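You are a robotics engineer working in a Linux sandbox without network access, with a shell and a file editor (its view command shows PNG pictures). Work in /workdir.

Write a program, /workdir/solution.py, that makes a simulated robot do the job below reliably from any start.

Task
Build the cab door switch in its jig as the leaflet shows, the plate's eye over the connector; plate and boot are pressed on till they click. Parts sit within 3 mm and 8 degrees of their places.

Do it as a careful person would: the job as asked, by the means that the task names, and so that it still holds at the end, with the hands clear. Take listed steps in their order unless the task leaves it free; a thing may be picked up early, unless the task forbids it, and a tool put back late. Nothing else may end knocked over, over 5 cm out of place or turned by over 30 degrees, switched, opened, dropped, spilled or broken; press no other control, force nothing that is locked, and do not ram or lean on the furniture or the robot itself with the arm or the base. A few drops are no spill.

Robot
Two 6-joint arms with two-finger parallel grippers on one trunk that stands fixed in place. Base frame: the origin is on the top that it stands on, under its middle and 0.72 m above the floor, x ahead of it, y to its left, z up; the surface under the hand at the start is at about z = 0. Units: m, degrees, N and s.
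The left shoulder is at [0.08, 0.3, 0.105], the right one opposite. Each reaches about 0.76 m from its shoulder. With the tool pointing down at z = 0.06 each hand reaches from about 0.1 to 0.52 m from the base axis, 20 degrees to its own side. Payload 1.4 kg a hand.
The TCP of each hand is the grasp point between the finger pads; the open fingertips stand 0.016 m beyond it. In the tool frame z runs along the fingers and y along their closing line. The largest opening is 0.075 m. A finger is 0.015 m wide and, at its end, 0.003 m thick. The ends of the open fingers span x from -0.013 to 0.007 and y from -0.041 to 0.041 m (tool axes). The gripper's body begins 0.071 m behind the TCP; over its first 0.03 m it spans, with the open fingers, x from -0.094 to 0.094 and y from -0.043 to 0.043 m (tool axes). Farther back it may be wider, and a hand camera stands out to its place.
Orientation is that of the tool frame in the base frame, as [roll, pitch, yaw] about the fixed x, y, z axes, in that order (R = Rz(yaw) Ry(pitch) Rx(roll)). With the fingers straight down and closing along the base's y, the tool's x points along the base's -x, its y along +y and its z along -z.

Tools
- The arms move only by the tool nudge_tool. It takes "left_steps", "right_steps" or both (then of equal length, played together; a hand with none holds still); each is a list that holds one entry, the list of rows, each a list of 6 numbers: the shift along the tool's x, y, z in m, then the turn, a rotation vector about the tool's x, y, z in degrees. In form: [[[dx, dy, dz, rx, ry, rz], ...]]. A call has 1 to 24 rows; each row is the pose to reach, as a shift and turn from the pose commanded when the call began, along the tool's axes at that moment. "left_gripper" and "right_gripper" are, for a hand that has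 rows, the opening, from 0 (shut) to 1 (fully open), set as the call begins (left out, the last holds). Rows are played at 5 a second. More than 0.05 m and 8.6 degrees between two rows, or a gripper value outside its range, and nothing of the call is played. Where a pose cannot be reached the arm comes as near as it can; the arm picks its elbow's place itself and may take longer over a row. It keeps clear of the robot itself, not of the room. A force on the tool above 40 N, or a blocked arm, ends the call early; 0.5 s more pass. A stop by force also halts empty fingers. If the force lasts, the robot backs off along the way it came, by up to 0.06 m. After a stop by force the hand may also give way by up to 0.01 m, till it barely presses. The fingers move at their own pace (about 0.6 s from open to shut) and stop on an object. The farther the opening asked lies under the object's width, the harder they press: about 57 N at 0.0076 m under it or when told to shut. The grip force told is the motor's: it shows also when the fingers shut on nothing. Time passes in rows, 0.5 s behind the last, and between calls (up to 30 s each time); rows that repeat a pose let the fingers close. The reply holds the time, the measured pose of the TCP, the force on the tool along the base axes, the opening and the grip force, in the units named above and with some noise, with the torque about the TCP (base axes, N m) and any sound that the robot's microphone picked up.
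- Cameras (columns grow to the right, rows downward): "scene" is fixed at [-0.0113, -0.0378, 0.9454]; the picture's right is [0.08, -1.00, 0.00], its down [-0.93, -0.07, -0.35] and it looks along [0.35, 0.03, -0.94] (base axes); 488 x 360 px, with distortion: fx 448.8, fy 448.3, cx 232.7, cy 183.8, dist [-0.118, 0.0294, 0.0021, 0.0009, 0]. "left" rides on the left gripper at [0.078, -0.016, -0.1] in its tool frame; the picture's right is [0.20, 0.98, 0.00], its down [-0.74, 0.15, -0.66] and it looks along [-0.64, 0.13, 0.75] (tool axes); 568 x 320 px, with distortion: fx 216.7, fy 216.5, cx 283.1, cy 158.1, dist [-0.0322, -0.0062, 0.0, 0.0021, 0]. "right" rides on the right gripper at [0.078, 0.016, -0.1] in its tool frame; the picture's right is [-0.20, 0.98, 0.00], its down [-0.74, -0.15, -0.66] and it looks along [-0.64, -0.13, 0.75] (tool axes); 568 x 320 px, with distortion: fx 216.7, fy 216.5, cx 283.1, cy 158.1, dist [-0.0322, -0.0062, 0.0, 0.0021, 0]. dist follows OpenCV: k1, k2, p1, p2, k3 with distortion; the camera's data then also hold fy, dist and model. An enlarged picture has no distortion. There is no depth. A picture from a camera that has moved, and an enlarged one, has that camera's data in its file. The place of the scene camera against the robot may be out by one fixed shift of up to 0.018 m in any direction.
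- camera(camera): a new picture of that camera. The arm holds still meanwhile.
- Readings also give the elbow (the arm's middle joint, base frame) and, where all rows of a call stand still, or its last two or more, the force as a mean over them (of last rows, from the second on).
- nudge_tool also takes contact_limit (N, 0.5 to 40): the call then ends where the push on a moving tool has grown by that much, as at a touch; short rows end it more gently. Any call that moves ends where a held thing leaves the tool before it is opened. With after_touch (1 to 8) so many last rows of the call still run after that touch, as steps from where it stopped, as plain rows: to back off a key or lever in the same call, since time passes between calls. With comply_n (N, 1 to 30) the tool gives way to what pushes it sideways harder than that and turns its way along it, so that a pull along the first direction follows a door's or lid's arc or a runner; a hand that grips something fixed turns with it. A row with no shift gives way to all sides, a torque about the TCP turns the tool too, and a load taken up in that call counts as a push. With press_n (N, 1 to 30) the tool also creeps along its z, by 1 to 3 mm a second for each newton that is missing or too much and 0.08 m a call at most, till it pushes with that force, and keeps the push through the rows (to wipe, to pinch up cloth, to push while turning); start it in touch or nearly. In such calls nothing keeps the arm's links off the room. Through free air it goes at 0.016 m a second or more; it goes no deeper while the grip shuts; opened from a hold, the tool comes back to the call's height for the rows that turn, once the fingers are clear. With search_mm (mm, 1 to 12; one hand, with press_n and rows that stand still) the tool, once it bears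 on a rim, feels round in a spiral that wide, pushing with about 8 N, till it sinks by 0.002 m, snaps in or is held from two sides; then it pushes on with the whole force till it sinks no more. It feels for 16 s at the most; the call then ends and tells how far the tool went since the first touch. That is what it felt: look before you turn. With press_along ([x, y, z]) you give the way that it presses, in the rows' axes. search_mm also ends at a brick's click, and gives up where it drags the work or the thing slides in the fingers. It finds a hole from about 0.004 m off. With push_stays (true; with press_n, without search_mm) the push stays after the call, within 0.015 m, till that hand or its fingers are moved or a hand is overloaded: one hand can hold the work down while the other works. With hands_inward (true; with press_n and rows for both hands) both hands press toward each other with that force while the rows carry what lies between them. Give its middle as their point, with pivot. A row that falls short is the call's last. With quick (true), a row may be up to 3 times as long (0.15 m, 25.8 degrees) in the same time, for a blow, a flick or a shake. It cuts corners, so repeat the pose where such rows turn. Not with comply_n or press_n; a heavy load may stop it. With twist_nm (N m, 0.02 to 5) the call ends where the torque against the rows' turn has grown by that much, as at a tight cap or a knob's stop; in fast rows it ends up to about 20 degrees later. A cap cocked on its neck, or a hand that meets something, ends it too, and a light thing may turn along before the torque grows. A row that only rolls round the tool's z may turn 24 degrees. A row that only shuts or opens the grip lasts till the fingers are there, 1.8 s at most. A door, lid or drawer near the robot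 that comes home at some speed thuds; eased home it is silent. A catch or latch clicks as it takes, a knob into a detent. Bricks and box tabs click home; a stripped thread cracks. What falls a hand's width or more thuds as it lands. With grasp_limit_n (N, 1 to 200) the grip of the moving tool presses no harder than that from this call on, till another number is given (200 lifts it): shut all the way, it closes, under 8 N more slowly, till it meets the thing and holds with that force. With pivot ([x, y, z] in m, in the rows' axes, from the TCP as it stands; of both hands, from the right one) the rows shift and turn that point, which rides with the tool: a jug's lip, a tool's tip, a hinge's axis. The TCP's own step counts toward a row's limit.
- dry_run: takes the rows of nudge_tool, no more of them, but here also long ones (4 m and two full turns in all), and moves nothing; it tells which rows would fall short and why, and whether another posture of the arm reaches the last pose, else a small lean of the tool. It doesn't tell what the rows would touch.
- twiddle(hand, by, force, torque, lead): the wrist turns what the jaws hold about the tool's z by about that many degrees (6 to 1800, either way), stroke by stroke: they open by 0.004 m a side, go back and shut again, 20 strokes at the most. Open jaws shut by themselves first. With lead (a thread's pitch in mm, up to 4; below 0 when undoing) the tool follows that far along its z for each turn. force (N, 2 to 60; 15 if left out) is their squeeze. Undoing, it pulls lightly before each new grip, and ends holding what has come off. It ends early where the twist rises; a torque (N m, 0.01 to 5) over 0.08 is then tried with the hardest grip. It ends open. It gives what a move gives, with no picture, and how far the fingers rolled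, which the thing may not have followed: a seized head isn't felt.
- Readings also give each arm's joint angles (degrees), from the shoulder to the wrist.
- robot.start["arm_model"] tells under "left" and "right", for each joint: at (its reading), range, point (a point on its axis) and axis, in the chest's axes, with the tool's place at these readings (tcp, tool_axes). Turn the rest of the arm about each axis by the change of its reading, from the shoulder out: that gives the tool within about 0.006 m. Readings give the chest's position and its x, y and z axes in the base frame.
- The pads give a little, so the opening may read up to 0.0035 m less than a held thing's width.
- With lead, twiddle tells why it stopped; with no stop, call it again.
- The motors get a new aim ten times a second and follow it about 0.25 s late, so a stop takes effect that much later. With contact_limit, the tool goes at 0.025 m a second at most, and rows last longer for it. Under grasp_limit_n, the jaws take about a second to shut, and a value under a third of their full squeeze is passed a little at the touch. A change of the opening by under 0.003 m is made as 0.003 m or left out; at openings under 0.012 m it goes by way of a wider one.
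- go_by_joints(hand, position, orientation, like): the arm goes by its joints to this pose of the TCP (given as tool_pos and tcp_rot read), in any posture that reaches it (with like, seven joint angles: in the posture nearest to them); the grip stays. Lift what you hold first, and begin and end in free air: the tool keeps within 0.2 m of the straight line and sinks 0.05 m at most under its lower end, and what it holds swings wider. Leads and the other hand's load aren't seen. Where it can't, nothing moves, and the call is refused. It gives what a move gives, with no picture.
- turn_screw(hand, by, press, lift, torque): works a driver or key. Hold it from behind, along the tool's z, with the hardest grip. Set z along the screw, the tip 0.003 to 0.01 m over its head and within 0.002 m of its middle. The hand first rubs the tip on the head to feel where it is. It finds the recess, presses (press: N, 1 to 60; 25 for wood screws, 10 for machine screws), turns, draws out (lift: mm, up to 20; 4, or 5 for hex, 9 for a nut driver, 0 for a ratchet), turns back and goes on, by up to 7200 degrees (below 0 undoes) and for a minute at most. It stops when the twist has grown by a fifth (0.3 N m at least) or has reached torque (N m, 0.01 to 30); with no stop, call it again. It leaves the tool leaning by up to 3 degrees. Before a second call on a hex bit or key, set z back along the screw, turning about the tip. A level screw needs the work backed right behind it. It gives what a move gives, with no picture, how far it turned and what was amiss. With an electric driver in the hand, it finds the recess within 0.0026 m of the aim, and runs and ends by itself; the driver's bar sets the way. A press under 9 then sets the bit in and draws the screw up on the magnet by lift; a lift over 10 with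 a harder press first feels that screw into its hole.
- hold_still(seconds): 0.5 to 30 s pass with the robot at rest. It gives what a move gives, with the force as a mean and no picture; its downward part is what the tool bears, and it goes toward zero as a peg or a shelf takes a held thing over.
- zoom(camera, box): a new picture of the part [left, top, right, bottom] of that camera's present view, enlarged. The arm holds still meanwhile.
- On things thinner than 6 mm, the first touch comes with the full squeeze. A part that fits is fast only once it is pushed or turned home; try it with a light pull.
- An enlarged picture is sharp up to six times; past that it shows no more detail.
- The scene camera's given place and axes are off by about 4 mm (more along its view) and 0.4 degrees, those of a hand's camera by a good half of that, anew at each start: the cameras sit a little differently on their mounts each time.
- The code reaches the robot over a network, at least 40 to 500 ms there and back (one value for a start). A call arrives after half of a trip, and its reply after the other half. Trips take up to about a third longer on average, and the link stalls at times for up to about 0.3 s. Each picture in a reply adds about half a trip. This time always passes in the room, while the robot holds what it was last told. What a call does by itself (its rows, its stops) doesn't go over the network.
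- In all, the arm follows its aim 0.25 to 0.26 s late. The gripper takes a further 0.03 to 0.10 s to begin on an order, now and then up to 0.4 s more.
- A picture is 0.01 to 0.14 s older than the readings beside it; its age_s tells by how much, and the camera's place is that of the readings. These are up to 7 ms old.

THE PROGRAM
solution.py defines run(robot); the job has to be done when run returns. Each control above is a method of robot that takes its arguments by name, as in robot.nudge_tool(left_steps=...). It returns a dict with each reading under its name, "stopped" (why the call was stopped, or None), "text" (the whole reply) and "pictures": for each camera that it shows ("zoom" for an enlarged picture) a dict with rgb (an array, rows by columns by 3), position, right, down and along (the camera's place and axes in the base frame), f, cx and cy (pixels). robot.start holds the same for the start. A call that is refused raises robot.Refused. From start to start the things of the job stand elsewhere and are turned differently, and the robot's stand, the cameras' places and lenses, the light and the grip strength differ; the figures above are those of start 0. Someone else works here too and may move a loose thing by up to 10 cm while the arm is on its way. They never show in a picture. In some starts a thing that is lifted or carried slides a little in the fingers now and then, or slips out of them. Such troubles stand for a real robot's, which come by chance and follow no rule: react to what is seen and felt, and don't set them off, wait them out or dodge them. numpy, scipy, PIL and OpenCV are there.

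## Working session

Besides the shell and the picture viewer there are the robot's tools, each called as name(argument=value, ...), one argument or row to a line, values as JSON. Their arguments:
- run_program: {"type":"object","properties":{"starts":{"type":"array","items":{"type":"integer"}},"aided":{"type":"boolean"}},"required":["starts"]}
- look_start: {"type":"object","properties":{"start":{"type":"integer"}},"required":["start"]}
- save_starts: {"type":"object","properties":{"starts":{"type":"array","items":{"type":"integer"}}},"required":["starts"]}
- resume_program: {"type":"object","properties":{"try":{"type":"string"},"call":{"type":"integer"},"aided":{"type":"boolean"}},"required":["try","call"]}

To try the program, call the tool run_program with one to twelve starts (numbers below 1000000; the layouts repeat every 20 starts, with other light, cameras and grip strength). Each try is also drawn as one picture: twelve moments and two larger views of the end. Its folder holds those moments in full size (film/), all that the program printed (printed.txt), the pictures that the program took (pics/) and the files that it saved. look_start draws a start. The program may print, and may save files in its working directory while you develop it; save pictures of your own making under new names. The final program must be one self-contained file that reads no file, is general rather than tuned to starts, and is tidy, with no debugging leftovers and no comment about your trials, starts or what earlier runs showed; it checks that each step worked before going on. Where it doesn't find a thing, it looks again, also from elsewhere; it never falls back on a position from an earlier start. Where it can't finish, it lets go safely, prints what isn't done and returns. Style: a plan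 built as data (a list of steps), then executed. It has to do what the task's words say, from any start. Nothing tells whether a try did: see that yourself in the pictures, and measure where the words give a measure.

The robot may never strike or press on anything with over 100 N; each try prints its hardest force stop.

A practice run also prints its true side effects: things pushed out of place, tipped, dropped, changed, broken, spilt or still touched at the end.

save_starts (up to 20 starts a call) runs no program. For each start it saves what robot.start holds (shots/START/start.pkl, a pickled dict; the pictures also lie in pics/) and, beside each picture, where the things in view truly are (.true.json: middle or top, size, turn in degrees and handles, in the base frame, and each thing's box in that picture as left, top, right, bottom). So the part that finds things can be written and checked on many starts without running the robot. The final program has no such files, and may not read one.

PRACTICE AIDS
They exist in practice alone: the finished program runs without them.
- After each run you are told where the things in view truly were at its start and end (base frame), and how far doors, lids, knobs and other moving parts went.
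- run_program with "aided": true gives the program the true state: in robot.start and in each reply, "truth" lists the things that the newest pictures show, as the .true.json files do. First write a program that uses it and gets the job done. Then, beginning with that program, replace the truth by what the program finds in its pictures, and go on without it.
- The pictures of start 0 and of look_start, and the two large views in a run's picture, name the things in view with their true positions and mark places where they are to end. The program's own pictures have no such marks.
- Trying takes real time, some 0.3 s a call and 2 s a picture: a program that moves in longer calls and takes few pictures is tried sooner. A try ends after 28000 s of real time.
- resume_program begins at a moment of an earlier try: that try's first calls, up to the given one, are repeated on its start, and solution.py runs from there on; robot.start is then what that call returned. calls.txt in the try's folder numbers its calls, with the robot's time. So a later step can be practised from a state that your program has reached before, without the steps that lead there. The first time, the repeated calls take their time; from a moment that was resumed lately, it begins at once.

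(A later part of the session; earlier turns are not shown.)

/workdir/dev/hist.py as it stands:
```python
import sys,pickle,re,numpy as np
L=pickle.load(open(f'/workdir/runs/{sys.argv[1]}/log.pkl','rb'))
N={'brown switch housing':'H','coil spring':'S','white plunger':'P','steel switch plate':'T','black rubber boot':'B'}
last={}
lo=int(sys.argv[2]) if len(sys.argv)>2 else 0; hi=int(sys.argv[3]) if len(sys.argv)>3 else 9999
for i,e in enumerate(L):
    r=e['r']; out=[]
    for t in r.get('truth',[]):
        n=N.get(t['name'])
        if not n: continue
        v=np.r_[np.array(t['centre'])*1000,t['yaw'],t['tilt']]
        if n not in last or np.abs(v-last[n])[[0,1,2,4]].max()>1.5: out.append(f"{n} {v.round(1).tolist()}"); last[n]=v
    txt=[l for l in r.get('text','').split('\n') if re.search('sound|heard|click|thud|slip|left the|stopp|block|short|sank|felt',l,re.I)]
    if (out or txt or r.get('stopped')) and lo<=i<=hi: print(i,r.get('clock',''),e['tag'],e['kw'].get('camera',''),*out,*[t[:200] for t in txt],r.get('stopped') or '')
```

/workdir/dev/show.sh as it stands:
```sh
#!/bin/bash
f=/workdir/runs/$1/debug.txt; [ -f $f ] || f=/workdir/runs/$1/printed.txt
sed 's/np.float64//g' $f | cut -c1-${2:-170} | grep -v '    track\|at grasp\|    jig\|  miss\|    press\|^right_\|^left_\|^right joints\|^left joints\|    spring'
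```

run_program(
  starts=[247,267,200,201,202,203,204,205,206,208,209,210],
  aided=true,
)

```text
start 247: the program ran to its end; ended at 514 s after 305 calls; force stops 0; side effects: none; picture: runs/029_start247/film.png
truly, at the start (base frame, m): brown switch housing middle [0.351, -0.065, 0.018], turned 75.0 degrees; coil spring middle [0.295, 0.11, 0.013], turned -103.0 degrees; white plunger middle [0.17, -0.136, 0.015], turned 75.0 degrees; steel switch plate middle [0.122, 0.203, 0.015], turned -90.0 degrees; black rubber boot middle [0.084, -0.048, 0.011], turned -33.0 degrees; grey switch cover middle [0.301, 0.306, 0.008], turned -16.0 degrees; boot tip middle [0.288, 0.31, 0.018], slid to 0.0 (shut 0.0, open 0.004); boot tip middle [0.278, 0.38, 0.018], slid to 0.0 (shut 0.0, open 0.004); grey switch cover middle [0.292, 0.381, 0.008], turned 6.0 degrees; grey switch cover middle [0.191, 0.308, 0.008], turned 11.0 degrees; small kit board middle [0.168, 0.176, 0.011], turned -81.0 degrees; leaflet middle [0.501, -0.053, 0.133], turned -89.0 degrees; grey switch cover middle [0.182, 0.373, 0.008], turned -10.0 degrees; red thumb screw middle [0.318, 0.49, 0.024], turned -90.0 degrees; red thumb screw middle [0.318, 0.53, 0.024], turned -90.0 degrees; leaflet middle [0.487, 0.55, 0.133], turned -90.0 degrees
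truly, at the end (base frame, m): brown switch housing middle [0.218, 0.062, 0.03], turned -90.0 degrees; white plunger middle [0.079, -0.165, 0.007], turned 110.0 degrees; black rubber boot middle [0.084, -0.048, 0.011], turned -33.0 degrees; grey switch cover middle [0.191, 0.308, 0.008], turned 11.0 degrees; boot tip middle [0.288, 0.31, 0.018], slid to 0.0 (shut 0.0, open 0.004); boot tip middle [0.278, 0.38, 0.018], slid to 0.0 (shut 0.0, open 0.004); grey switch cover middle [0.182, 0.373, 0.008], turned -10.0 degrees; grey switch cover middle [0.292, 0.381, 0.008], turned 6.0 degrees; grey switch cover middle [0.301, 0.306, 0.008], turned -16.0 degrees; red thumb screw middle [0.318, 0.49, 0.024], turned -90.0 degrees; small kit board middle [0.168, 0.176, 0.011], turned -81.0 degrees; red thumb screw middle [0.318, 0.53, 0.024], turned -90.0 degrees; screw holder middle [0.318, 0.55, 0.008], turned -90.0 degrees; red thumb screw middle [0.318, 0.57, 0.024], turned -90.0 degrees; leaflet middle [0.487, 0.55, 0.133], turned -90.0 degrees; leaflet middle [0.501, -0.053, 0.133], turned -89.0 degrees
truly, parts that move: boot tip slides from 0 (shut) to 4 (open) mm: 0 at the start, 0 to 0 on the way, 0 at the end
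troubles 10 Not done: put the plunger on the spring; put the plate on, i
calls 306 pics 93 cpu 151

start 267: the program ran to its end; ended at 580 s after 324 calls; force stops 0; side effects: none; picture: runs/029_start267/film.png
truly, at the start (base frame, m): brown switch housing middle [0.351, -0.065, 0.018], turned 75.0 degrees; coil spring middle [0.295, 0.11, 0.013], turned -103.0 degrees; white plunger middle [0.17, -0.136, 0.015], turned 75.0 degrees; steel switch plate middle [0.122, 0.203, 0.015], turned -90.0 degrees; black rubber boot middle [0.084, -0.048, 0.011], turned -33.0 degrees; grey switch cover middle [0.301, 0.306, 0.008], turned -16.0 degrees; boot tip middle [0.288, 0.31, 0.018], slid to 0.0 (shut 0.0, open 0.004); boot tip middle [0.278, 0.38, 0.018], slid to 0.0 (shut 0.0, open 0.004); grey switch cover middle [0.292, 0.381, 0.008], turned 6.0 degrees; grey switch cover middle [0.191, 0.308, 0.008], turned 11.0 degrees; small kit board middle [0.168, 0.176, 0.011], turned -81.0 degrees; leaflet middle [0.5, -0.053, 0.133], turned -90.0 degrees; grey switch cover middle [0.182, 0.373, 0.008], turned -10.0 degrees; boot tip middle [0.168, 0.375, 0.018], slid to 0.0 (shut 0.0, open 0.004); red thumb screw middle [0.318, 0.49, 0.024], turned -90.0 degrees; red thumb screw middle [0.318, 0.53, 0.024], turned -90.0 degrees
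truly, at the end (base frame, m): brown switch housing middle [0.218, 0.062, 0.03], turned -90.0 degrees; steel switch plate middle [0.218, 0.052, 0.047], turned -90.0 degrees; black rubber boot middle [0.218, 0.07, 0.061], turned -64.0 degrees; boot tip middle [0.168, 0.375, 0.018], slid to 0.0 (shut 0.0, open 0.004); grey switch cover middle [0.191, 0.308, 0.008], turned 11.0 degrees; boot tip middle [0.288, 0.31, 0.018], slid to 0.0 (shut 0.0, open 0.004); boot tip middle [0.278, 0.38, 0.018], slid to 0.0 (shut 0.0, open 0.004); grey switch cover middle [0.182, 0.373, 0.008], turned -10.0 degrees; grey switch cover middle [0.292, 0.381, 0.008], turned 6.0 degrees; grey switch cover middle [0.301, 0.306, 0.008], turned -16.0 degrees; red thumb screw middle [0.318, 0.49, 0.024], turned -90.0 degrees; small kit board middle [0.168, 0.176, 0.011], turned -81.0 degrees; red thumb screw middle [0.318, 0.53, 0.024], turned -90.0 degrees; screw holder middle [0.318, 0.55, 0.008], turned -90.0 degrees; red thumb screw middle [0.318, 0.57, 0.024], turned -90.0 degrees; leaflet middle [0.487, 0.55, 0.133], turned -90.0 degrees
truly, parts that move: boot tip slides from 0 (shut) to 4 (open) mm: 0 at the start, 0 to 0 on the way, 0 at the end
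troubles 1 The switch is built.
calls 325 pics 98 cpu 237

start 200: the program ran to its end; ended at 505 s after 275 calls; force stops 0; side effects: none; picture: runs/029_start200/film.png
truly, at the start (base frame, m): brown switch housing middle [0.293, -0.046, 0.018], turned -62.0 degrees; coil spring middle [0.441, 0.177, 0.013], turned -111.0 degrees; white plunger middle [0.44, 0.074, 0.015], turned -130.0 degrees; steel switch plate middle [0.186, -0.009, 0.006], turned -108.0 degrees; black rubber boot middle [0.169, -0.113, 0.011], turned -22.0 degrees; boot tip middle [0.388, 0.31, 0.018], slid to 0.0 (shut 0.0, open 0.004); grey switch cover middle [0.401, 0.306, 0.008], turned -16.0 degrees; boot tip middle [0.378, 0.38, 0.018], slid to 0.0 (shut 0.0, open 0.004); grey switch cover middle [0.392, 0.381, 0.008], turned 6.0 degrees; grey switch cover middle [0.291, 0.308, 0.008], turned 11.0 degrees; small kit board middle [0.338, 0.195, 0.011], turned -90.0 degrees; grey switch cover middle [0.282, 0.373, 0.008], turned -10.0 degrees; red thumb screw middle [0.418, 0.49, 0.024], turned -90.0 degrees; red thumb screw middle [0.418, 0.53, 0.024], turned -90.0 degrees; screw holder middle [0.418, 0.55, 0.008], turned -90.0 degrees; red thumb screw middle [0.418, 0.57, 0.024], turned -90.0 degrees
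truly, at the end (base frame, m): brown switch housing middle [0.318, 0.062, 0.03], turned -90.0 degrees; coil spring middle [0.319, 0.07, 0.031], turned -67.0 degrees; white plunger middle [0.318, 0.07, 0.052], turned -85.0 degrees; steel switch plate middle [0.318, 0.052, 0.047], turned -91.0 degrees; black rubber boot middle [0.318, 0.07, 0.061], turned 18.0 degrees; grey switch cover middle [0.282, 0.373, 0.008], turned -10.0 degrees; grey switch cover middle [0.291, 0.308, 0.008], turned 11.0 degrees; boot tip middle [0.378, 0.38, 0.018], slid to 0.0 (shut 0.0, open 0.004); boot tip middle [0.388, 0.31, 0.018], slid to 0.0 (shut 0.0, open 0.004); grey switch cover middle [0.392, 0.381, 0.008], turned 6.0 degrees; small kit board middle [0.338, 0.195, 0.011], turned -90.0 degrees; grey switch cover middle [0.401, 0.306, 0.008], turned -16.0 degrees; red thumb screw middle [0.418, 0.49, 0.024], turned -90.0 degrees; red thumb screw middle [0.418, 0.53, 0.024], turned -90.0 degrees; screw holder middle [0.418, 0.55, 0.008], turned -90.0 degrees; red thumb screw middle [0.418, 0.57, 0.024], turned -90.0 degrees
truly, parts that move: boot tip slides from 0 (shut) to 4 (open) mm: 0 at the start, 0 to 0 on the way, 0 at the end
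troubles 0 The switch is built.
calls 276 pics 89 cpu 93

start 201: the program ran to its end; ended at 510 s after 327 calls; force stops 0; side effects: none; picture: runs/029_start201/film.png
truly, at the start (base frame, m): brown switch housing middle [0.428, 0.032, 0.018], turned 155.0 degrees; coil spring middle [0.444, 0.199, 0.013], turned 51.0 degrees; white plunger middle [0.351, -0.123, 0.015], turned 57.0 degrees; steel switch plate middle [0.304, 0.185, 0.009], turned 45.0 degrees; black rubber boot middle [0.364, -0.178, 0.011], turned 117.0 degrees; boot tip middle [0.388, 0.31, 0.018], slid to 0.0 (shut 0.0, open 0.004); grey switch cover middle [0.401, 0.306, 0.008], turned -16.0 degrees; boot tip middle [0.378, 0.38, 0.018], slid to 0.0 (shut 0.0, open 0.004); grey switch cover middle [0.392, 0.381, 0.008], turned 6.0 degrees; small kit board middle [0.335, 0.228, 0.011], turned -75.0 degrees; grey switch cover middle [0.291, 0.308, 0.008], turned 11.0 degrees; boot tip middle [0.278, 0.305, 0.018], slid to 0.0 (shut 0.0, open 0.004); grey switch cover middle [0.282, 0.373, 0.008], turned -10.0 degrees; red thumb screw middle [0.418, 0.49, 0.024], turned -90.0 degrees; red thumb screw middle [0.418, 0.53, 0.024], turned -90.0 degrees; screw holder middle [0.418, 0.55, 0.008], turned -90.0 degrees
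truly, at the end (base frame, m): brown switch housing middle [0.318, 0.062, 0.03], turned -90.0 degrees; coil spring middle [0.318, 0.071, 0.031], turned 35.0 degrees; steel switch plate middle [0.317, 0.052, 0.047], turned -91.0 degrees; black rubber boot middle [0.318, 0.07, 0.061], turned 161.0 degrees; boot tip middle [0.278, 0.305, 0.018], slid to 0.0 (shut 0.0, open 0.004); grey switch cover middle [0.282, 0.373, 0.008], turned -10.0 degrees; grey switch cover middle [0.291, 0.308, 0.008], turned 11.0 degrees; small kit board middle [0.335, 0.228, 0.011], turned -75.0 degrees; boot tip middle [0.378, 0.38, 0.018], slid to 0.0 (shut 0.0, open 0.004); boot tip middle [0.388, 0.31, 0.018], slid to 0.0 (shut 0.0, open 0.004); grey switch cover middle [0.392, 0.381, 0.008], turned 6.0 degrees; grey switch cover middle [0.401, 0.306, 0.008], turned -16.0 degrees; red thumb screw middle [0.418, 0.49, 0.024], turned -90.0 degrees; red thumb screw middle [0.418, 0.53, 0.024], turned -90.0 degrees; screw holder middle [0.418, 0.55, 0.008], turned -90.0 degrees; red thumb screw middle [0.418, 0.57, 0.024], turned -90.0 degrees
truly, parts that move: boot tip slides from 0 (shut) to 4 (open) mm: 0 at the start, 0 to 0 on the way, 0 at the end
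troubles 0 The switch is built.
calls 328 pics 103 cpu 112

start 202: the program ran to its end; ended at 397 s after 272 calls; force stops 0; side effects: none; picture: runs/029_start202/film.png
truly, at the start (base frame, m): brown switch housing middle [0.19, 0.21, 0.018], turned -129.0 degrees; coil spring middle [0.292, -0.096, 0.013], turned 55.0 degrees; white plunger middle [0.242, -0.111, 0.015], turned 25.0 degrees; steel switch plate middle [0.338, 0.216, 0.006], turned -37.0 degrees; black rubber boot middle [0.178, -0.207, 0.011], turned 109.0 degrees; boot tip middle [0.377, 0.268, 0.018], slid to 0.0 (shut 0.0, open 0.004); grey switch cover middle [0.39, 0.266, 0.008], turned -7.0 degrees; boot tip middle [0.328, 0.33, 0.018], slid to 0.0 (shut 0.0, open 0.004); grey switch cover middle [0.342, 0.331, 0.008], turned 6.0 degrees; grey switch cover middle [0.282, 0.251, 0.008], turned 20.0 degrees; red thumb screw middle [0.368, 0.44, 0.024], turned -90.0 degrees; grey switch cover middle [0.232, 0.323, 0.008], turned -10.0 degrees; red thumb screw middle [0.368, 0.48, 0.024], turned -90.0 degrees; boot tip middle [0.218, 0.325, 0.018], slid to 0.0 (shut 0.0, open 0.004); small kit board middle [0.288, 0.145, 0.011], turned -90.0 degrees; screw holder middle [0.368, 0.5, 0.008], turned -90.0 degrees
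truly, at the end (base frame, m): brown switch housing middle [0.268, 0.012, 0.03], turned -90.0 degrees; steel switch plate middle [0.267, 0.002, 0.047], turned -91.0 degrees; black rubber boot middle [0.268, 0.02, 0.061], turned 72.0 degrees; boot tip middle [0.218, 0.325, 0.018], slid to 0.0 (shut 0.0, open 0.004); grey switch cover middle [0.232, 0.323, 0.008], turned -10.0 degrees; boot tip middle [0.328, 0.33, 0.018], slid to 0.0 (shut 0.0, open 0.004); grey switch cover middle [0.282, 0.251, 0.008], turned 20.0 degrees; grey switch cover middle [0.342, 0.331, 0.008], turned 6.0 degrees; boot tip middle [0.377, 0.268, 0.018], slid to 0.0 (shut 0.0, open 0.004); red thumb screw middle [0.368, 0.44, 0.024], turned -90.0 degrees; grey switch cover middle [0.39, 0.266, 0.008], turned -7.0 degrees; red thumb screw middle [0.368, 0.48, 0.024], turned -90.0 degrees; small kit board middle [0.288, 0.145, 0.011], turned -90.0 degrees; screw holder middle [0.368, 0.5, 0.008], turned -90.0 degrees; red thumb screw middle [0.368, 0.52, 0.024], turned -90.0 degrees; leaflet middle [0.537, 0.5, 0.133], turned -90.0 degrees
truly, parts that move: boot tip slides from 0 (shut) to 4 (open) mm: 0 at the start, 0 to 0 on the way, 0 at the end
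troubles 0 The switch is built.
calls 273 pics 90 cpu 145

start 203: the program ran to its end; ended at 461 s after 308 calls; force stops 0; side effects: none; picture: runs/029_start203/film.png
truly, at the start (base frame, m): brown switch housing middle [0.104, -0.161, 0.018], turned 130.0 degrees; coil spring middle [0.278, -0.192, 0.013], turned 153.0 degrees; white plunger middle [0.194, 0.053, 0.015], turned 66.0 degrees; steel switch plate middle [0.256, -0.105, 0.009], turned 131.0 degrees; black rubber boot middle [0.214, -0.003, 0.011], turned -14.0 degrees; red thumb screw middle [0.418, 0.34, 0.024], turned -90.0 degrees; red thumb screw middle [0.418, 0.38, 0.024], turned -90.0 degrees; boot tip middle [0.378, 0.23, 0.018], slid to 0.0 (shut 0.0, open 0.004); grey switch cover middle [0.392, 0.231, 0.008], turned 6.0 degrees; red thumb screw middle [0.418, 0.42, 0.024], turned -90.0 degrees; screw holder middle [0.418, 0.4, 0.008], turned -90.0 degrees; boot tip middle [0.388, 0.16, 0.018], slid to 0.0 (shut 0.0, open 0.004); grey switch cover middle [0.401, 0.156, 0.008], turned -16.0 degrees; grey switch cover middle [0.291, 0.158, 0.008], turned 11.0 degrees; leaflet middle [0.587, 0.4, 0.133], turned -90.0 degrees; leaflet middle [0.571, -0.126, 0.133], turned -91.0 degrees
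truly, at the end (base frame, m): brown switch housing middle [0.318, -0.088, 0.03], turned -90.0 degrees; steel switch plate middle [0.318, -0.098, 0.047], turned -90.0 degrees; black rubber boot middle [0.318, -0.08, 0.061], turned -43.0 degrees; red thumb screw middle [0.418, 0.34, 0.024], turned -90.0 degrees; boot tip middle [0.378, 0.23, 0.018], slid to 0.0 (shut 0.0, open 0.004); red thumb screw middle [0.418, 0.38, 0.024], turned -90.0 degrees; grey switch cover middle [0.392, 0.231, 0.008], turned 6.0 degrees; red thumb screw middle [0.418, 0.42, 0.024], turned -90.0 degrees; screw holder middle [0.418, 0.4, 0.008], turned -90.0 degrees; boot tip middle [0.388, 0.16, 0.018], slid to 0.0 (shut 0.0, open 0.004); grey switch cover middle [0.401, 0.156, 0.008], turned -16.0 degrees; switch plunger middle [0.321, 0.605, 0.038], slid to 0.0 (shut 0.0, open 0.008); blue door switch middle [0.321, 0.591, 0.018], turned -90.0 degrees; switch carrier middle [0.343, 0.6, 0.008], turned -90.0 degrees; switch plunger middle [0.365, 0.605, 0.038], slid to 0.0 (shut 0.0, open 0.008); blue door switch middle [0.365, 0.591, 0.018], turned -90.0 degrees
truly, parts that move: boot tip slides from 0 (shut) to 4 (open) mm: 0 at the start, 0 to 0 on the way, 0 at the end; switch plunger slides from 0 (shut) to 8 (open) mm: 0 at the start, 0 to 0 on the way, 0 at the end
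troubles 0 The switch is built.
calls 309 pics 95 cpu 120

start 204: the program ran to its end; ended at 503 s after 335 calls; force stops 0; side effects: none; picture: runs/029_start204/film.png
truly, at the start (base frame, m): brown switch housing middle [0.113, -0.131, 0.018], turned 14.0 degrees; coil spring middle [0.304, -0.171, 0.013], turned 99.0 degrees; white plunger middle [0.366, -0.25, 0.015], turned 76.0 degrees; steel switch plate middle [0.191, -0.08, 0.006], turned 119.0 degrees; black rubber boot middle [0.265, -0.116, 0.011], turned -80.0 degrees; boot tip middle [0.378, 0.28, 0.018], slid to 0.0 (shut 0.0, open 0.004); grey switch cover middle [0.392, 0.281, 0.008], turned 6.0 degrees; red thumb screw middle [0.418, 0.39, 0.024], turned -90.0 degrees; boot tip middle [0.388, 0.21, 0.018], slid to 0.0 (shut 0.0, open 0.004); grey switch cover middle [0.401, 0.206, 0.008], turned -16.0 degrees; red thumb screw middle [0.418, 0.43, 0.024], turned -90.0 degrees; grey switch cover middle [0.282, 0.273, 0.008], turned -10.0 degrees; grey switch cover middle [0.291, 0.208, 0.008], turned 11.0 degrees; screw holder middle [0.418, 0.45, 0.008], turned -90.0 degrees; red thumb screw middle [0.418, 0.47, 0.024], turned -90.0 degrees; small kit board middle [0.338, 0.095, 0.011], turned -90.0 degrees
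truly, at the end (base frame, m): brown switch housing middle [0.318, -0.038, 0.03], turned -90.0 degrees; steel switch plate middle [0.318, -0.048, 0.047], turned -90.0 degrees; black rubber boot middle [0.318, -0.03, 0.061], turned -63.0 degrees; grey switch cover middle [0.282, 0.273, 0.008], turned -10.0 degrees; grey switch cover middle [0.291, 0.208, 0.008], turned 11.0 degrees; boot tip middle [0.378, 0.28, 0.018], slid to 0.0 (shut 0.0, open 0.004); grey switch cover middle [0.392, 0.281, 0.008], turned 6.0 degrees; red thumb screw middle [0.418, 0.39, 0.024], turned -90.0 degrees; boot tip middle [0.388, 0.21, 0.018], slid to 0.0 (shut 0.0, open 0.004); red thumb screw middle [0.418, 0.43, 0.024], turned -90.0 degrees; grey switch cover middle [0.401, 0.206, 0.008], turned -16.0 degrees; red thumb screw middle [0.418, 0.47, 0.024], turned -90.0 degrees; screw holder middle [0.418, 0.45, 0.008], turned -90.0 degrees; small kit board middle [0.338, 0.095, 0.011], turned -90.0 degrees; blue door switch middle [0.321, 0.641, 0.018], turned -90.0 degrees; switch carrier middle [0.343, 0.65, 0.008], turned -90.0 degrees
truly, parts that move: boot tip slides from 0 (shut) to 4 (open) mm: 0 at the start, 0 to 0 on the way, 0 at the end
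troubles 1 The switch is built.
calls 336 pics 110 cpu 115

start 205: the program ran to its end; ended at 598 s after 349 calls; force stops 0; side effects: none; picture: runs/029_start205/film.png
truly, at the start (base frame, m): brown switch housing middle [0.368, -0.103, 0.018], turned -93.0 degrees; coil spring middle [0.2, -0.153, 0.013], turned 41.0 degrees; white plunger middle [0.242, -0.219, 0.015], turned 52.0 degrees; steel switch plate middle [0.285, -0.03, 0.013], turned -1.0 degrees; black rubber boot middle [0.125, -0.127, 0.011], turned 109.0 degrees; red thumb screw middle [0.368, 0.34, 0.024], turned -90.0 degrees; red thumb screw middle [0.368, 0.38, 0.024], turned -90.0 degrees; boot tip middle [0.328, 0.23, 0.018], slid to 0.0 (shut 0.0, open 0.004); grey switch cover middle [0.342, 0.231, 0.008], turned 6.0 degrees; red thumb screw middle [0.368, 0.42, 0.024], turned -90.0 degrees; screw holder middle [0.368, 0.4, 0.008], turned -90.0 degrees; leaflet middle [0.537, 0.4, 0.133], turned -90.0 degrees; boot tip middle [0.338, 0.16, 0.018], slid to 0.0 (shut 0.0, open 0.004); grey switch cover middle [0.351, 0.156, 0.008], turned -16.0 degrees; grey switch cover middle [0.241, 0.158, 0.008], turned 11.0 degrees; boot tip middle [0.228, 0.155, 0.018], slid to 0.0 (shut 0.0, open 0.004)
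truly, at the end (base frame, m): brown switch housing middle [0.268, -0.088, 0.03], turned -90.0 degrees; steel switch plate middle [0.268, -0.098, 0.047], turned -90.0 degrees; black rubber boot middle [0.268, -0.08, 0.061], turned 106.0 degrees; red thumb screw middle [0.368, 0.34, 0.024], turned -90.0 degrees; red thumb screw middle [0.368, 0.38, 0.024], turned -90.0 degrees; boot tip middle [0.328, 0.23, 0.018], slid to 0.0 (shut 0.0, open 0.004); red thumb screw middle [0.368, 0.42, 0.024], turned -90.0 degrees; grey switch cover middle [0.342, 0.231, 0.008], turned 6.0 degrees; screw holder middle [0.368, 0.4, 0.008], turned -90.0 degrees; boot tip middle [0.228, 0.155, 0.018], slid to 0.0 (shut 0.0, open 0.004); grey switch cover middle [0.241, 0.158, 0.008], turned 11.0 degrees; boot tip middle [0.338, 0.16, 0.018], slid to 0.0 (shut 0.0, open 0.004); grey switch cover middle [0.351, 0.156, 0.008], turned -16.0 degrees; blue door switch middle [0.271, 0.591, 0.018], turned -90.0 degrees; switch plunger middle [0.315, 0.605, 0.038], slid to 0.0 (shut 0.0, open 0.008); switch carrier middle [0.293, 0.6, 0.008], turned -90.0 degrees
truly, parts that move: boot tip slides from 0 (shut) to 4 (open) mm: 0 at the start, 0 to 0 on the way, 0 at the end; switch plunger slides from 0 (shut) to 8 (open) mm: 0 at the start, 0 to 0 on the way, 0 at the end
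troubles 1 The switch is built.
calls 350 pics 113 cpu 138

start 206: the program ran to its end; ended at 592 s after 371 calls; force stops 0; side effects: none; picture: runs/029_start206/film.png
truly, at the start (base frame, m): brown switch housing middle [0.288, -0.07, 0.018], turned -89.0 degrees; coil spring middle [0.336, 0.148, 0.007], turned -177.0 degrees; white plunger middle [0.387, 0.003, 0.015], turned -106.0 degrees; steel switch plate middle [0.207, 0.006, 0.006], turned 92.0 degrees; black rubber boot middle [0.381, -0.101, 0.011], turned -21.0 degrees; boot tip middle [0.388, 0.31, 0.018], slid to 0.0 (shut 0.0, open 0.004); grey switch cover middle [0.401, 0.306, 0.008], turned -16.0 degrees; boot tip middle [0.378, 0.38, 0.018], slid to 0.0 (shut 0.0, open 0.004); grey switch cover middle [0.392, 0.381, 0.008], turned 6.0 degrees; grey switch cover middle [0.291, 0.308, 0.008], turned 11.0 degrees; boot tip middle [0.278, 0.305, 0.018], slid to 0.0 (shut 0.0, open 0.004); small kit board middle [0.338, 0.195, 0.011], turned -90.0 degrees; grey switch cover middle [0.282, 0.373, 0.008], turned -10.0 degrees; red thumb screw middle [0.418, 0.49, 0.024], turned -90.0 degrees; red thumb screw middle [0.418, 0.53, 0.024], turned -90.0 degrees; screw holder middle [0.418, 0.55, 0.008], turned -90.0 degrees
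truly, at the end (base frame, m): brown switch housing middle [0.318, 0.062, 0.03], turned -90.0 degrees; coil spring middle [0.318, 0.069, 0.031], turned 90.0 degrees; white plunger middle [0.318, 0.069, 0.052], turned -92.0 degrees; steel switch plate middle [0.318, 0.052, 0.047], turned -92.0 degrees; black rubber boot middle [0.318, 0.07, 0.061], turned 5.0 degrees; grey switch cover middle [0.282, 0.373, 0.008], turned -10.0 degrees; grey switch cover middle [0.291, 0.308, 0.008], turned 11.0 degrees; boot tip middle [0.378, 0.38, 0.018], slid to 0.0 (shut 0.0, open 0.004); boot tip middle [0.388, 0.31, 0.018], slid to 0.0 (shut 0.0, open 0.004); grey switch cover middle [0.392, 0.381, 0.008], turned 6.0 degrees; small kit board middle [0.338, 0.195, 0.011], turned -90.0 degrees; grey switch cover middle [0.401, 0.306, 0.008], turned -16.0 degrees; red thumb screw middle [0.418, 0.49, 0.024], turned -90.0 degrees; red thumb screw middle [0.418, 0.53, 0.024], turned -90.0 degrees; screw holder middle [0.418, 0.55, 0.008], turned -90.0 degrees; red thumb screw middle [0.418, 0.57, 0.024], turned -90.0 degrees
truly, parts that move: boot tip slides from 0 (shut) to 4 (open) mm: 0 at the start, 0 to 0 on the way, 0 at the end
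troubles 2 The switch is built.
calls 372 pics 112 cpu 132

start 208: the program ran to its end; ended at 494 s after 295 calls; force stops 0; side effects: none; picture: runs/029_start208/film.png
truly, at the start (base frame, m): brown switch housing middle [0.132, -0.221, 0.018], turned -50.0 degrees; coil spring middle [0.277, -0.191, 0.013], turned -92.0 degrees; white plunger middle [0.194, 0.122, 0.015], turned -78.0 degrees; steel switch plate middle [0.162, 0.016, 0.006], turned 130.0 degrees; black rubber boot middle [0.32, -0.301, 0.011], turned -77.0 degrees; boot tip middle [0.328, 0.28, 0.018], slid to 0.0 (shut 0.0, open 0.004); grey switch cover middle [0.342, 0.281, 0.008], turned 6.0 degrees; red thumb screw middle [0.368, 0.39, 0.024], turned -90.0 degrees; boot tip middle [0.338, 0.21, 0.018], slid to 0.0 (shut 0.0, open 0.004); grey switch cover middle [0.351, 0.206, 0.008], turned -16.0 degrees; red thumb screw middle [0.368, 0.43, 0.024], turned -90.0 degrees; screw holder middle [0.368, 0.45, 0.008], turned -90.0 degrees; red thumb screw middle [0.368, 0.47, 0.024], turned -90.0 degrees; grey switch cover middle [0.232, 0.273, 0.008], turned -10.0 degrees; leaflet middle [0.537, 0.45, 0.133], turned -90.0 degrees; boot tip middle [0.218, 0.275, 0.018], slid to 0.0 (shut 0.0, open 0.004)
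truly, at the end (base frame, m): brown switch housing middle [0.268, -0.038, 0.03], turned -90.0 degrees; steel switch plate middle [0.268, -0.048, 0.047], turned -90.0 degrees; black rubber boot middle [0.268, -0.03, 0.061], turned -19.0 degrees; boot tip middle [0.218, 0.275, 0.018], slid to 0.0 (shut 0.0, open 0.004); grey switch cover middle [0.232, 0.273, 0.008], turned -10.0 degrees; boot tip middle [0.328, 0.28, 0.018], slid to 0.0 (shut 0.0, open 0.004); grey switch cover middle [0.241, 0.208, 0.008], turned 11.0 degrees; grey switch cover middle [0.342, 0.281, 0.008], turned 6.0 degrees; red thumb screw middle [0.368, 0.39, 0.024], turned -90.0 degrees; red thumb screw middle [0.368, 0.43, 0.024], turned -90.0 degrees; boot tip middle [0.338, 0.21, 0.018], slid to 0.0 (shut 0.0, open 0.004); grey switch cover middle [0.351, 0.206, 0.008], turned -16.0 degrees; red thumb screw middle [0.368, 0.47, 0.024], turned -90.0 degrees; screw holder middle [0.368, 0.45, 0.008], turned -90.0 degrees; small kit board middle [0.288, 0.095, 0.011], turned -90.0 degrees; leaflet middle [0.537, 0.45, 0.133], turned -90.0 degrees
truly, parts that move: boot tip slides from 0 (shut) to 4 (open) mm: 0 at the start, 0 to 0 on the way, 0 at the end
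troubles 0 The switch is built.
calls 296 pics 96 cpu 110

start 209: the program ran to its end; ended at 1521 s after 809 calls; force stops 0; side effects: none; picture: runs/029_start209/film.png
truly, at the start (base frame, m): brown switch housing middle [0.167, -0.096, 0.018], turned 90.0 degrees; white plunger middle [0.338, 0.066, 0.015], turned 93.0 degrees; steel switch plate middle [0.115, 0.108, 0.006], turned -144.0 degrees; black rubber boot middle [0.314, 0.115, 0.011], turned -169.0 degrees; boot tip middle [0.288, 0.31, 0.018], slid to 0.0 (shut 0.0, open 0.004); grey switch cover middle [0.301, 0.306, 0.008], turned -16.0 degrees; boot tip middle [0.278, 0.38, 0.018], slid to 0.0 (shut 0.0, open 0.004); grey switch cover middle [0.292, 0.381, 0.008], turned 6.0 degrees; leaflet middle [0.488, 0.111, 0.133], turned -92.0 degrees; small kit board middle [0.238, 0.195, 0.011], turned -90.0 degrees; red thumb screw middle [0.318, 0.49, 0.024], turned -90.0 degrees; grey switch cover middle [0.191, 0.308, 0.008], turned 11.0 degrees; grey switch cover middle [0.182, 0.373, 0.008], turned -10.0 degrees; red thumb screw middle [0.318, 0.53, 0.024], turned -90.0 degrees; leaflet middle [0.492, 0.549, 0.133], turned -89.0 degrees; screw holder middle [0.318, 0.55, 0.008], turned -90.0 degrees
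truly, at the end (base frame, m): brown switch housing middle [0.218, 0.062, 0.03], turned -90.0 degrees; white plunger middle [0.338, 0.066, 0.015], turned 93.0 degrees; steel switch plate middle [0.115, 0.108, 0.006], turned -144.0 degrees; black rubber boot middle [0.314, 0.115, 0.011], turned -169.0 degrees; grey switch cover middle [0.191, 0.308, 0.008], turned 11.0 degrees; boot tip middle [0.288, 0.31, 0.018], slid to 0.0 (shut 0.0, open 0.004); boot tip middle [0.278, 0.38, 0.018], slid to 0.0 (shut 0.0, open 0.004); grey switch cover middle [0.182, 0.373, 0.008], turned -10.0 degrees; grey switch cover middle [0.292, 0.381, 0.008], turned 6.0 degrees; grey switch cover middle [0.301, 0.306, 0.008], turned -16.0 degrees; small kit board middle [0.238, 0.195, 0.011], turned -90.0 degrees; red thumb screw middle [0.318, 0.49, 0.024], turned -90.0 degrees; red thumb screw middle [0.318, 0.53, 0.024], turned -90.0 degrees; screw holder middle [0.318, 0.55, 0.008], turned -90.0 degrees; red thumb screw middle [0.318, 0.57, 0.024], turned -90.0 degrees; leaflet middle [0.492, 0.549, 0.133], turned -89.0 degrees
truly, parts that move: boot tip slides from 0 (shut) to 4 (open) mm: 0 at the start, 0 to 0 on the way, 0 at the end
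troubles 11 Not done: put the spring into the bore; put the plunger on t
calls 810 pics 295 cpu 366

start 210: the program ran to its end; ended at 416 s after 284 calls; force stops 0; side effects: none; picture: runs/029_start210/film.png
truly, at the start (base frame, m): brown switch housing middle [0.167, -0.043, 0.018], turned -173.0 degrees; coil spring middle [0.427, 0.238, 0.013], turned -102.0 degrees; white plunger middle [0.406, 0.0, 0.015], turned -20.0 degrees; steel switch plate middle [0.337, -0.063, 0.006], turned -79.0 degrees; black rubber boot middle [0.398, -0.048, 0.011], turned -64.0 degrees; boot tip middle [0.388, 0.31, 0.018], slid to 0.0 (shut 0.0, open 0.004); grey switch cover middle [0.401, 0.306, 0.008], turned -16.0 degrees; boot tip middle [0.378, 0.38, 0.018], slid to 0.0 (shut 0.0, open 0.004); grey switch cover middle [0.392, 0.381, 0.008], turned 6.0 degrees; grey switch cover middle [0.291, 0.308, 0.008], turned 11.0 degrees; small kit board middle [0.338, 0.195, 0.011], turned -90.0 degrees; grey switch cover middle [0.282, 0.373, 0.008], turned -10.0 degrees; boot tip middle [0.268, 0.375, 0.018], slid to 0.0 (shut 0.0, open 0.004); red thumb screw middle [0.418, 0.49, 0.024], turned -90.0 degrees; red thumb screw middle [0.418, 0.53, 0.024], turned -90.0 degrees; screw holder middle [0.418, 0.55, 0.008], turned -90.0 degrees
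truly, at the end (base frame, m): brown switch housing middle [0.318, 0.062, 0.03], turned -90.0 degrees; coil spring middle [0.318, 0.07, 0.031], turned -136.0 degrees; white plunger middle [0.318, 0.07, 0.052], turned -62.0 degrees; steel switch plate middle [0.318, 0.052, 0.047], turned -90.0 degrees; black rubber boot middle [0.318, 0.07, 0.061], turned -49.0 degrees; boot tip middle [0.268, 0.375, 0.018], slid to 0.0 (shut 0.0, open 0.004); grey switch cover middle [0.282, 0.373, 0.008], turned -10.0 degrees; grey switch cover middle [0.291, 0.308, 0.008], turned 11.0 degrees; boot tip middle [0.378, 0.38, 0.018], slid to 0.0 (shut 0.0, open 0.004); boot tip middle [0.388, 0.31, 0.018], slid to 0.0 (shut 0.0, open 0.004); grey switch cover middle [0.392, 0.381, 0.008], turned 6.0 degrees; small kit board middle [0.338, 0.195, 0.011], turned -90.0 degrees; grey switch cover middle [0.401, 0.306, 0.008], turned -16.0 degrees; red thumb screw middle [0.418, 0.49, 0.024], turned -90.0 degrees; red thumb screw middle [0.418, 0.53, 0.024], turned -90.0 degrees; screw holder middle [0.418, 0.55, 0.008], turned -90.0 degrees
truly, parts that move: boot tip slides from 0 (shut) to 4 (open) mm: 0 at the start, 0 to 0 on the way, 0 at the end
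troubles 0 The switch is built.
calls 285 pics 92 cpu 91
```

```bash
cd /workdir && bash dev/show.sh 029_start247 170 | sed -n '/put the plunger/,$p' | uniq | head -40; python dev/hist.py 029_start247 | grep " P \[" | cut -c1-150; echo; bash dev/show.sh 029_start209 170 | uniq | head -48;  python dev/hist.py 029_start209 | grep " S \[" | cut -c1-250
```

```text
put the plunger on the spring 221.3 233.5
  examine plunger [(0.74, [170.0, -137.0, 0.0], 0, 0), (0.3, [170.0, -146.0, 10.0], 97, -96)]
  examine plunger [(0.4, [170.0, -137.0, 0.0], 0, 0), (0.16, [170.0, -146.0, 10.0], 97, -96)]
  the plunger is not where it was seen
  candidates plunger []
  candidates plunger [(0.54, [95.0, -161.0, 10.0], 98), (0.29, [410.0, -263.0, 10.0], 97)]
  candidates plunger []
  candidates plunger [(0.31, [244.0, 122.0, 19.0], 97), (0.28, [407.0, 154.0, 0.0], 1)]
  candidates plunger [(0.33, [179.0, 306.0, 0.0], 1)]
  candidates plunger [(0.58, [95.0, -161.0, 10.0], 98), (0.33, [179.0, 306.0, 0.0], 1)]
  examine plunger [(0.67, [96.0, -162.0, 9.0], 96, 15), (0.29, [61.0, -166.0, 10.0], 96, 179)]
  examine plunger [(0.7, [96.0, -162.0, 9.0], 96, 15), (0.27, [61.0, -166.0, 10.0], 96, 179)]
grasp plunger right 6.75 [  66. -171.   17.] tilt 40 head 17
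   dry right (row 14: the arm would meet the robot's body; short by 0.011 m and 0.0 degrees; no clear posture reaches the last pose from here; 
  the right hand was held up on its way
  examine plunger [(0.68, [96.0, -162.0, 8.0], 92, -167)]
  examine plunger [(0.73, [96.0, -162.0, 7.0], 91, -166), (0.33, [66.0, -170.0, 10.0], 97, -164)]
grasp plunger right 6.89 [  69. -169.   17.] tilt 22 head -164
   dry right (row 18: the arm would meet the robot's body; short by 0.02 m and 10.0 degrees; no clear posture reaches the last pose from here; 
  the right hand was held up on its way
  examine plunger [(0.73, [96.0, -162.0, 7.0], 89, -165), (0.29, [61.0, -166.0, 10.0], 95, 179)]
  examine plunger [(0.76, [96.0, -162.0, 7.0], 89, -165), (0.3, [65.0, -170.0, 10.0], 97, -164)]
grasp plunger right 6.86 [  66. -170.   17.] tilt 33 head 15
   dry right (row 13: the arm would meet the robot's body; short by 0.012 m and 0.0 degrees; no clear posture reaches the last pose from here; 
  the right hand was held up on its way
  examine plunger [(0.68, [95.0, -161.0, 8.0], 96, -163), (0.25, [88.0, -162.0, 0.0], 1, 0)]
  examine plunger [(0.74, [95.0, -160.0, 11.0], 97, -162), (0.36, [75.0, -166.0, -1.0], 2, 0)]
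grasp plunger right 7.22 [  73. -167.   19.] tilt 0 head 17
   dry right (row 24: the arm would meet the robot's body; short by 0.009 m and 0.0 degrees; no clear posture reaches the last pose from here; 
  the right hand was held up on its way
  examine plunger [(0.67, [95.0, -162.0, 9.0], 95, -165)]
  examine plunger [(0.72, [96.0, -161.0, 9.0], 94, -165), (0.33, [66.0, -169.0, 11.0], 97, -166)]
grasp plunger right 8.24 [  77. -167.   18.] tilt 25 head -164
   !! right None row 1 (row 1: the arm would meet the robot's body; short by 0.009 m and 2.0 degrees)
   !! right None row 1 (row 1: joint 6 at its end (1 is at the shoulder); short by 0.007 m and 3.0 degrees)
   !! right None row 1 (row 1: joint 6 at its end (1 is at the shoulder); short by 0.008 m and 3.0 degrees)
  the fingers do not get round the plunger
   !! right stopped in row 2 (right hand): the arm was blocked (arm near the robot's body); the commanded pose is now the measured one 
  examine plunger [(0.69, [96.0, -162.0, 9.0], 98, 10), (0.24, [80.0, -163.0, -2.0], 2, 0)]
  examine plunger [(0.73, [97.0, -161.0, 12.0], 97, 8), (0.38, [76.0, -166.0, -2.0], 3, 0)]
0 0.0 start  H [351.0, -65.0, 18.0, 75.0, 0.0] S [295.0, 110.0, 13.0, -103.0, 0.0] P [170.0, -136.0, 15.0, 75.0, 0.0] T [122.0, 203.0, 15.0, -90.0, 15
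143 247.0 nudge_tool  P [88.0, -161.0, 11.0, 93.0, 68.0] 
144  zoom right P [80.0, -164.0, 8.0, 111.0, 95.0] 
145  dry_run  P [79.0, -164.0, 7.0, 112.0, 97.0] 

find the jig 0.0 0.0
measure the arms against the jig 44.1 28.3
  leaflet 0.396 0.135 0.51 1684 0.02
  leaflet 0.561 -0.2 0.14 75 0.0
  leaflet 0.397 0.145 0.47 1857 0.02
find the parts 67.3 86.5
  candidates housing [(0.61, [169.0, -108.0, -0.0], 1), (0.42, [169.0, -107.0, 35.0], 179)]
  candidates spring [(0.47, [150.0, 246.0, -3.0], 1), (0.42, [307.0, 116.0, 7.0], 90)]
  candidates plunger [(0.85, [341.0, 65.0, 1.0], 0), (0.29, [183.0, 306.0, -0.0], 1)]
  candidates plate [(0.78, [131.0, 118.0, 11.0], 12), (0.32, [128.0, 117.0, 8.0], 7)]
  candidates boot [(0.83, [318.0, 114.0, -0.0], 1), (0.28, [281.0, 170.0, 10.0], 1)]
put the housing into the pocket 67.3 86.5
  examine housing [(0.65, [169.0, -107.0, 3.0], 0, 90), (0.51, [169.0, -107.0, 2.0], 0, -90)]
  examine housing [(0.75, [168.0, -107.0, 5.0], 0, 90), (0.55, [168.0, -107.0, 40.0], 180, 90)]
grasp housing left 0.34 [ 168. -107.   43.] tilt 0 head -180
  opening 27.1 30.5
   !! left stopped in row 24 (left hand): the held thing left the tool; the commanded pose is now the measured one 
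  the housing has slipped out of the fingers
  candidates housing [(0.47, [180.0, -22.0, -2.0], 1), (0.45, [182.0, -35.0, 18.0], 93)]
  candidates housing []
  candidates housing [(0.0, [181.0, -20.0, 0.0], 1), (0.0, [180.0, -20.0, 35.0], 179)]
  candidates housing []
  candidates housing [(0.47, [181.0, -20.0, 0.0], 1), (0.45, [182.0, -35.0, 18.0], 93)]
  examine housing [(0.75, [180.0, -20.0, 3.0], 1, -171), (0.63, [180.0, -20.0, 38.0], 179, -171)]
  examine housing [(0.8, [180.0, -20.0, 3.0], 1, -171), (0.66, [180.0, -20.0, 38.0], 179, -171)]
grasp housing left 0.18 [180. -21.  42.] tilt 0 head -81
  opening 27.1 31.1
  watch 0.58 [209. -89. 141.] 40
  fit housing 0.67 519 [(0.67), (0.67)] [ 0.1 -0.1 -0.4  0.4  0.1  0.4]
  fit housing 0.69 519 [(0.69), (0.69)] [-0.   0.   0.2 -0.  -0.1  0. ]
  dipped [-1.   0.7 -5.4  0.5  0.6  0.4] [-0.8  0.6 -0.5]
  lowered [-0.1  0.3  3.3  0.3  0.1  0.2] [ 0.2 -0.7  1. ]
  lowered [-0.2  0.2  1.1  0.1  0.1  0.1] [ 0.5 -1.4  4.9]
  fit housing 0.67 564 [(0.67), (0.67)] [ 0.2 -0.4  0.8  0.  -0.5  0.2]
sits housing [ 0.2 -0.4  0.8  0.  -0.5  0.2] False
put the spring into the bore 251.1 267.9
  examine spring [(0.81, [157.0, 250.0, -3.0], 1, 0), (0.43, [147.0, 241.0, 7.0], 90, -139)]
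  examine spring [(0.85, [157.0, 250.0, -3.0], 1, 0), (0.33, [147.0, 241.0, 7.0], 90, -139)]
grasp spring left 0.38 [159. 249.  28.] tilt 22 head 15
  opening 13.2 9.4
  watch 0.76 [ 195. -168.  175.] 40
  fit spring 0.61 61 [(0.51), 0.0] [ 0.2  1.5  6.4 -1.6 -1.2  0. ]
  fit spring 0.78 50 [(0.45), 0.0] [-0.3  5.7 -0.  15.4  1.5  0.2]
  fit spring 0.65 91 [(0.42), (0.61)] [ -0.2  -8.3  -1.3 -18.    0.4  -0.2]
  fit spring 0.75 51 [(0.58), 0.0] [0.2 1.  0.  2.6 0.5 0. ]
  fit spring 0.81 43 [(0.52), 0.0] [-0.1  4.4  1.3 10.5  0.2  0.2]
  fit spring 0.58 92 [(0.43), (0.48)] [ 0.  -4.8 -1.2 -9.9  0.3 -0.3]
  fit spring 0.71 83 [(0.6), 0.0] [  2.2  -5.6   1.5 -12.2   0.4  -0.2]
7  zoom left S [152.0, 247.0, 13.0, -148.0, 0.0] 
173 302.9 nudge_tool  S [150.0, 249.0, 47.0, -148.0, 1.0] 
175 308.8 nudge_tool  S [220.0, 71.0, 85.0, 111.0, 3.0] 
176 310.3 nudge_tool  S [219.0, 71.0, 78.0, 111.0, 1.0] 
181 318.9 nudge_tool  S [218.0, 68.0, 66.0, 110.0, 2.0] 
187  zoom left S [218.0, 66.0, 69.0, 111.0, 16.0] 
189 329.6 nudge_tool  S [220.0, 69.0, 70.0, 110.0, 1.0] 
193  zoom left S [218.0, 71.0, 68.0, 111.0, 2.0] 
196  zoom left S [220.0, 67.0, 72.0, 111.0, 12.0] 
198 338.6 nudge_tool  S [218.0, 68.0, 71.0, 111.0, 3.0] 
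213  zoom left S [244.0, -45.0, 13.0, 50.0, 0.0] 
231 386.7 nudge_tool  S [243.0, -44.0, 45.0, 50.0, 0.0] 
233 389.1 nudge_tool  S [275.0, -81.0, 7.0, -67.0, 90.0] stopped in row 7 (left hand): the held thing left the tool; the commanded pose is now the measured one stopped in row 7 (left hand): the held thing left the tool; the commanded pose is now the 
234 390.3 nudge_tool  S [325.0, -197.0, 7.0, -67.0, 90.0] 
235  dry_run  S [335.0, -222.0, 7.0, 113.0, 90.0] 
236 392.8 nudge_tool  S [346.0, -247.0, 7.0, -67.0, 90.0] 
```

```bash
cd /workdir && bash dev/show.sh 029_start209 170 | uniq | sed -n '49,100p'; python dev/hist.py 029_start209 236 900 | grep "S \[" | cut -c1-150; python dev/hist.py 029_start247 135 146 | cut -c1-200
```

```text
  the spring could not be lined up
set down spring 3.39 [240. -50.  -1.] -150 0 from 0 pitch 34
  examine spring [(0.76, [245.0, -50.0, -3.0], 1, -154), (0.32, [248.0, -61.0, 7.0], 89, 104)]
  examine spring [(0.87, [246.0, -49.0, -1.0], 1, -154), (0.26, [254.0, -58.0, 7.0], 89, 134)]
grasp spring left 0.1 [246. -49.  31.] tilt 0 head -60
  opening 12.9 12.2
   !! left stopped in row 7 (left hand): the held thing left the tool; the commanded pose is now the measured one 
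  the spring has slipped out of the fingers
  watch 0.67 [ 202. -129.  158.] 40
sits spring None False
  candidates spring [(0.35, [312.0, 110.0, -0.0], 3), (0.31, [249.0, 117.0, 10.0], 1)]
  candidates spring [(0.4, [318.0, 120.0, 0.0], 1), (0.3, [248.0, 119.0, 10.0], 4)]
  candidates spring [(0.27, [209.0, 313.0, 1.0], 2), (0.27, [313.0, 309.0, -2.0], 3)]
  candidates spring [(0.3, [230.0, 4.0, 17.0], 90)]
  candidates spring [(0.4, [333.0, -257.0, 7.0], 90)]
  candidates spring [(0.43, [332.0, -261.0, 6.0], 90)]
  candidates spring [(0.45, [332.0, -261.0, 6.0], 90), (0.34, [318.0, 120.0, 0.0], 1)]
  examine spring [(0.4, [331.0, -257.0, 7.0], 90, 26)]
  examine spring [(0.39, [332.0, -252.0, 5.0], 90, -159)]
  the spring is not where it was seen
  candidates spring [(0.15, [333.0, -256.0, 7.0], 90), (0.1, [340.0, -256.0, -0.0], 3)]
  candidates spring [(0.28, [331.0, -261.0, 7.0], 90)]
  candidates spring [(0.3, [230.0, 4.0, 17.0], 89)]
  candidates spring [(0.44, [251.0, 116.0, 0.0], 4), (0.16, [228.0, 25.0, 32.0], 89)]
  candidates spring [(0.26, [192.0, 123.0, 9.0], 1), (0.0, [339.0, 66.0, -0.0], 0)]
  candidates spring []
  candidates spring [(0.37, [251.0, 116.0, 0.0], 4), (0.26, [192.0, 123.0, 9.0], 1)]
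  candidates spring []
  candidates spring [(0.5, [176.0, 6.0, 30.0], 90)]
  candidates spring [(0.26, [332.0, -256.0, 8.0], 90)]
  candidates spring [(0.41, [191.0, 48.0, 17.0], 90), (0.3, [195.0, 0.0, 18.0], 89)]
  candidates spring [(0.21, [132.0, 120.0, -1.0], 2)]
  candidates spring []
  candidates spring [(0.43, [315.0, 119.0, 0.0], 2), (0.32, [301.0, 124.0, 15.0], 90)]
  candidates spring [(0.33, [287.0, 389.0, 6.0], 91)]
  candidates spring [(0.42, [315.0, 119.0, 0.0], 2), (0.38, [191.0, 48.0, 17.0], 90)]
  examine spring []
  the spring is not where it was seen
  candidates spring [(0.27, [193.0, 43.0, 18.0], 89), (0.16, [228.0, 25.0, 32.0], 90)]
  candidates spring [(0.32, [133.0, 122.0, -0.0], 1), (0.26, [230.0, 121.0, 17.0], 89)]
  candidates spring [(0.31, [210.0, 312.0, 2.0], 2)]
  candidates spring [(0.29, [390.0, 7.0, 7.0], 91), (0.18, [230.0, 3.0, 17.0], 89)]
  candidates spring [(0.16, [335.0, -256.0, 6.0], 90)]
  candidates spring [(0.31, [332.0, -261.0, 7.0], 90), (0.15, [336.0, -258.0, -1.0], 1)]
  candidates spring [(0.32, [133.0, 122.0, -0.0], 1), (0.26, [332.0, -261.0, 7.0], 90)]
  candidates spring [(0.18, [317.0, 108.0, -1.0], 1)]
  candidates spring []
  candidates spring [(0.15, [316.0, 116.0, -1.0], 1), (0.12, [301.0, 123.0, 16.0], 90)]
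  candidates spring [(0.29, [286.0, 389.0, 7.0], 91), (0.28, [202.0, 307.0, 0.0], 1)]
  candidates spring [(0.32, [189.0, 47.0, 0.0], 4)]
  candidates spring [(0.18, [335.0, -254.0, 8.0], 90)]
  candidates spring []
236 392.8 nudge_tool  S [346.0, -247.0, 7.0, -67.0, 90.0] 
143 247.0 nudge_tool  P [88.0, -161.0, 11.0, 93.0, 68.0] 
144  zoom right P [80.0, -164.0, 8.0, 111.0, 95.0] 
145  dry_run  P [79.0, -164.0, 7.0, 112.0, 97.0] 
```

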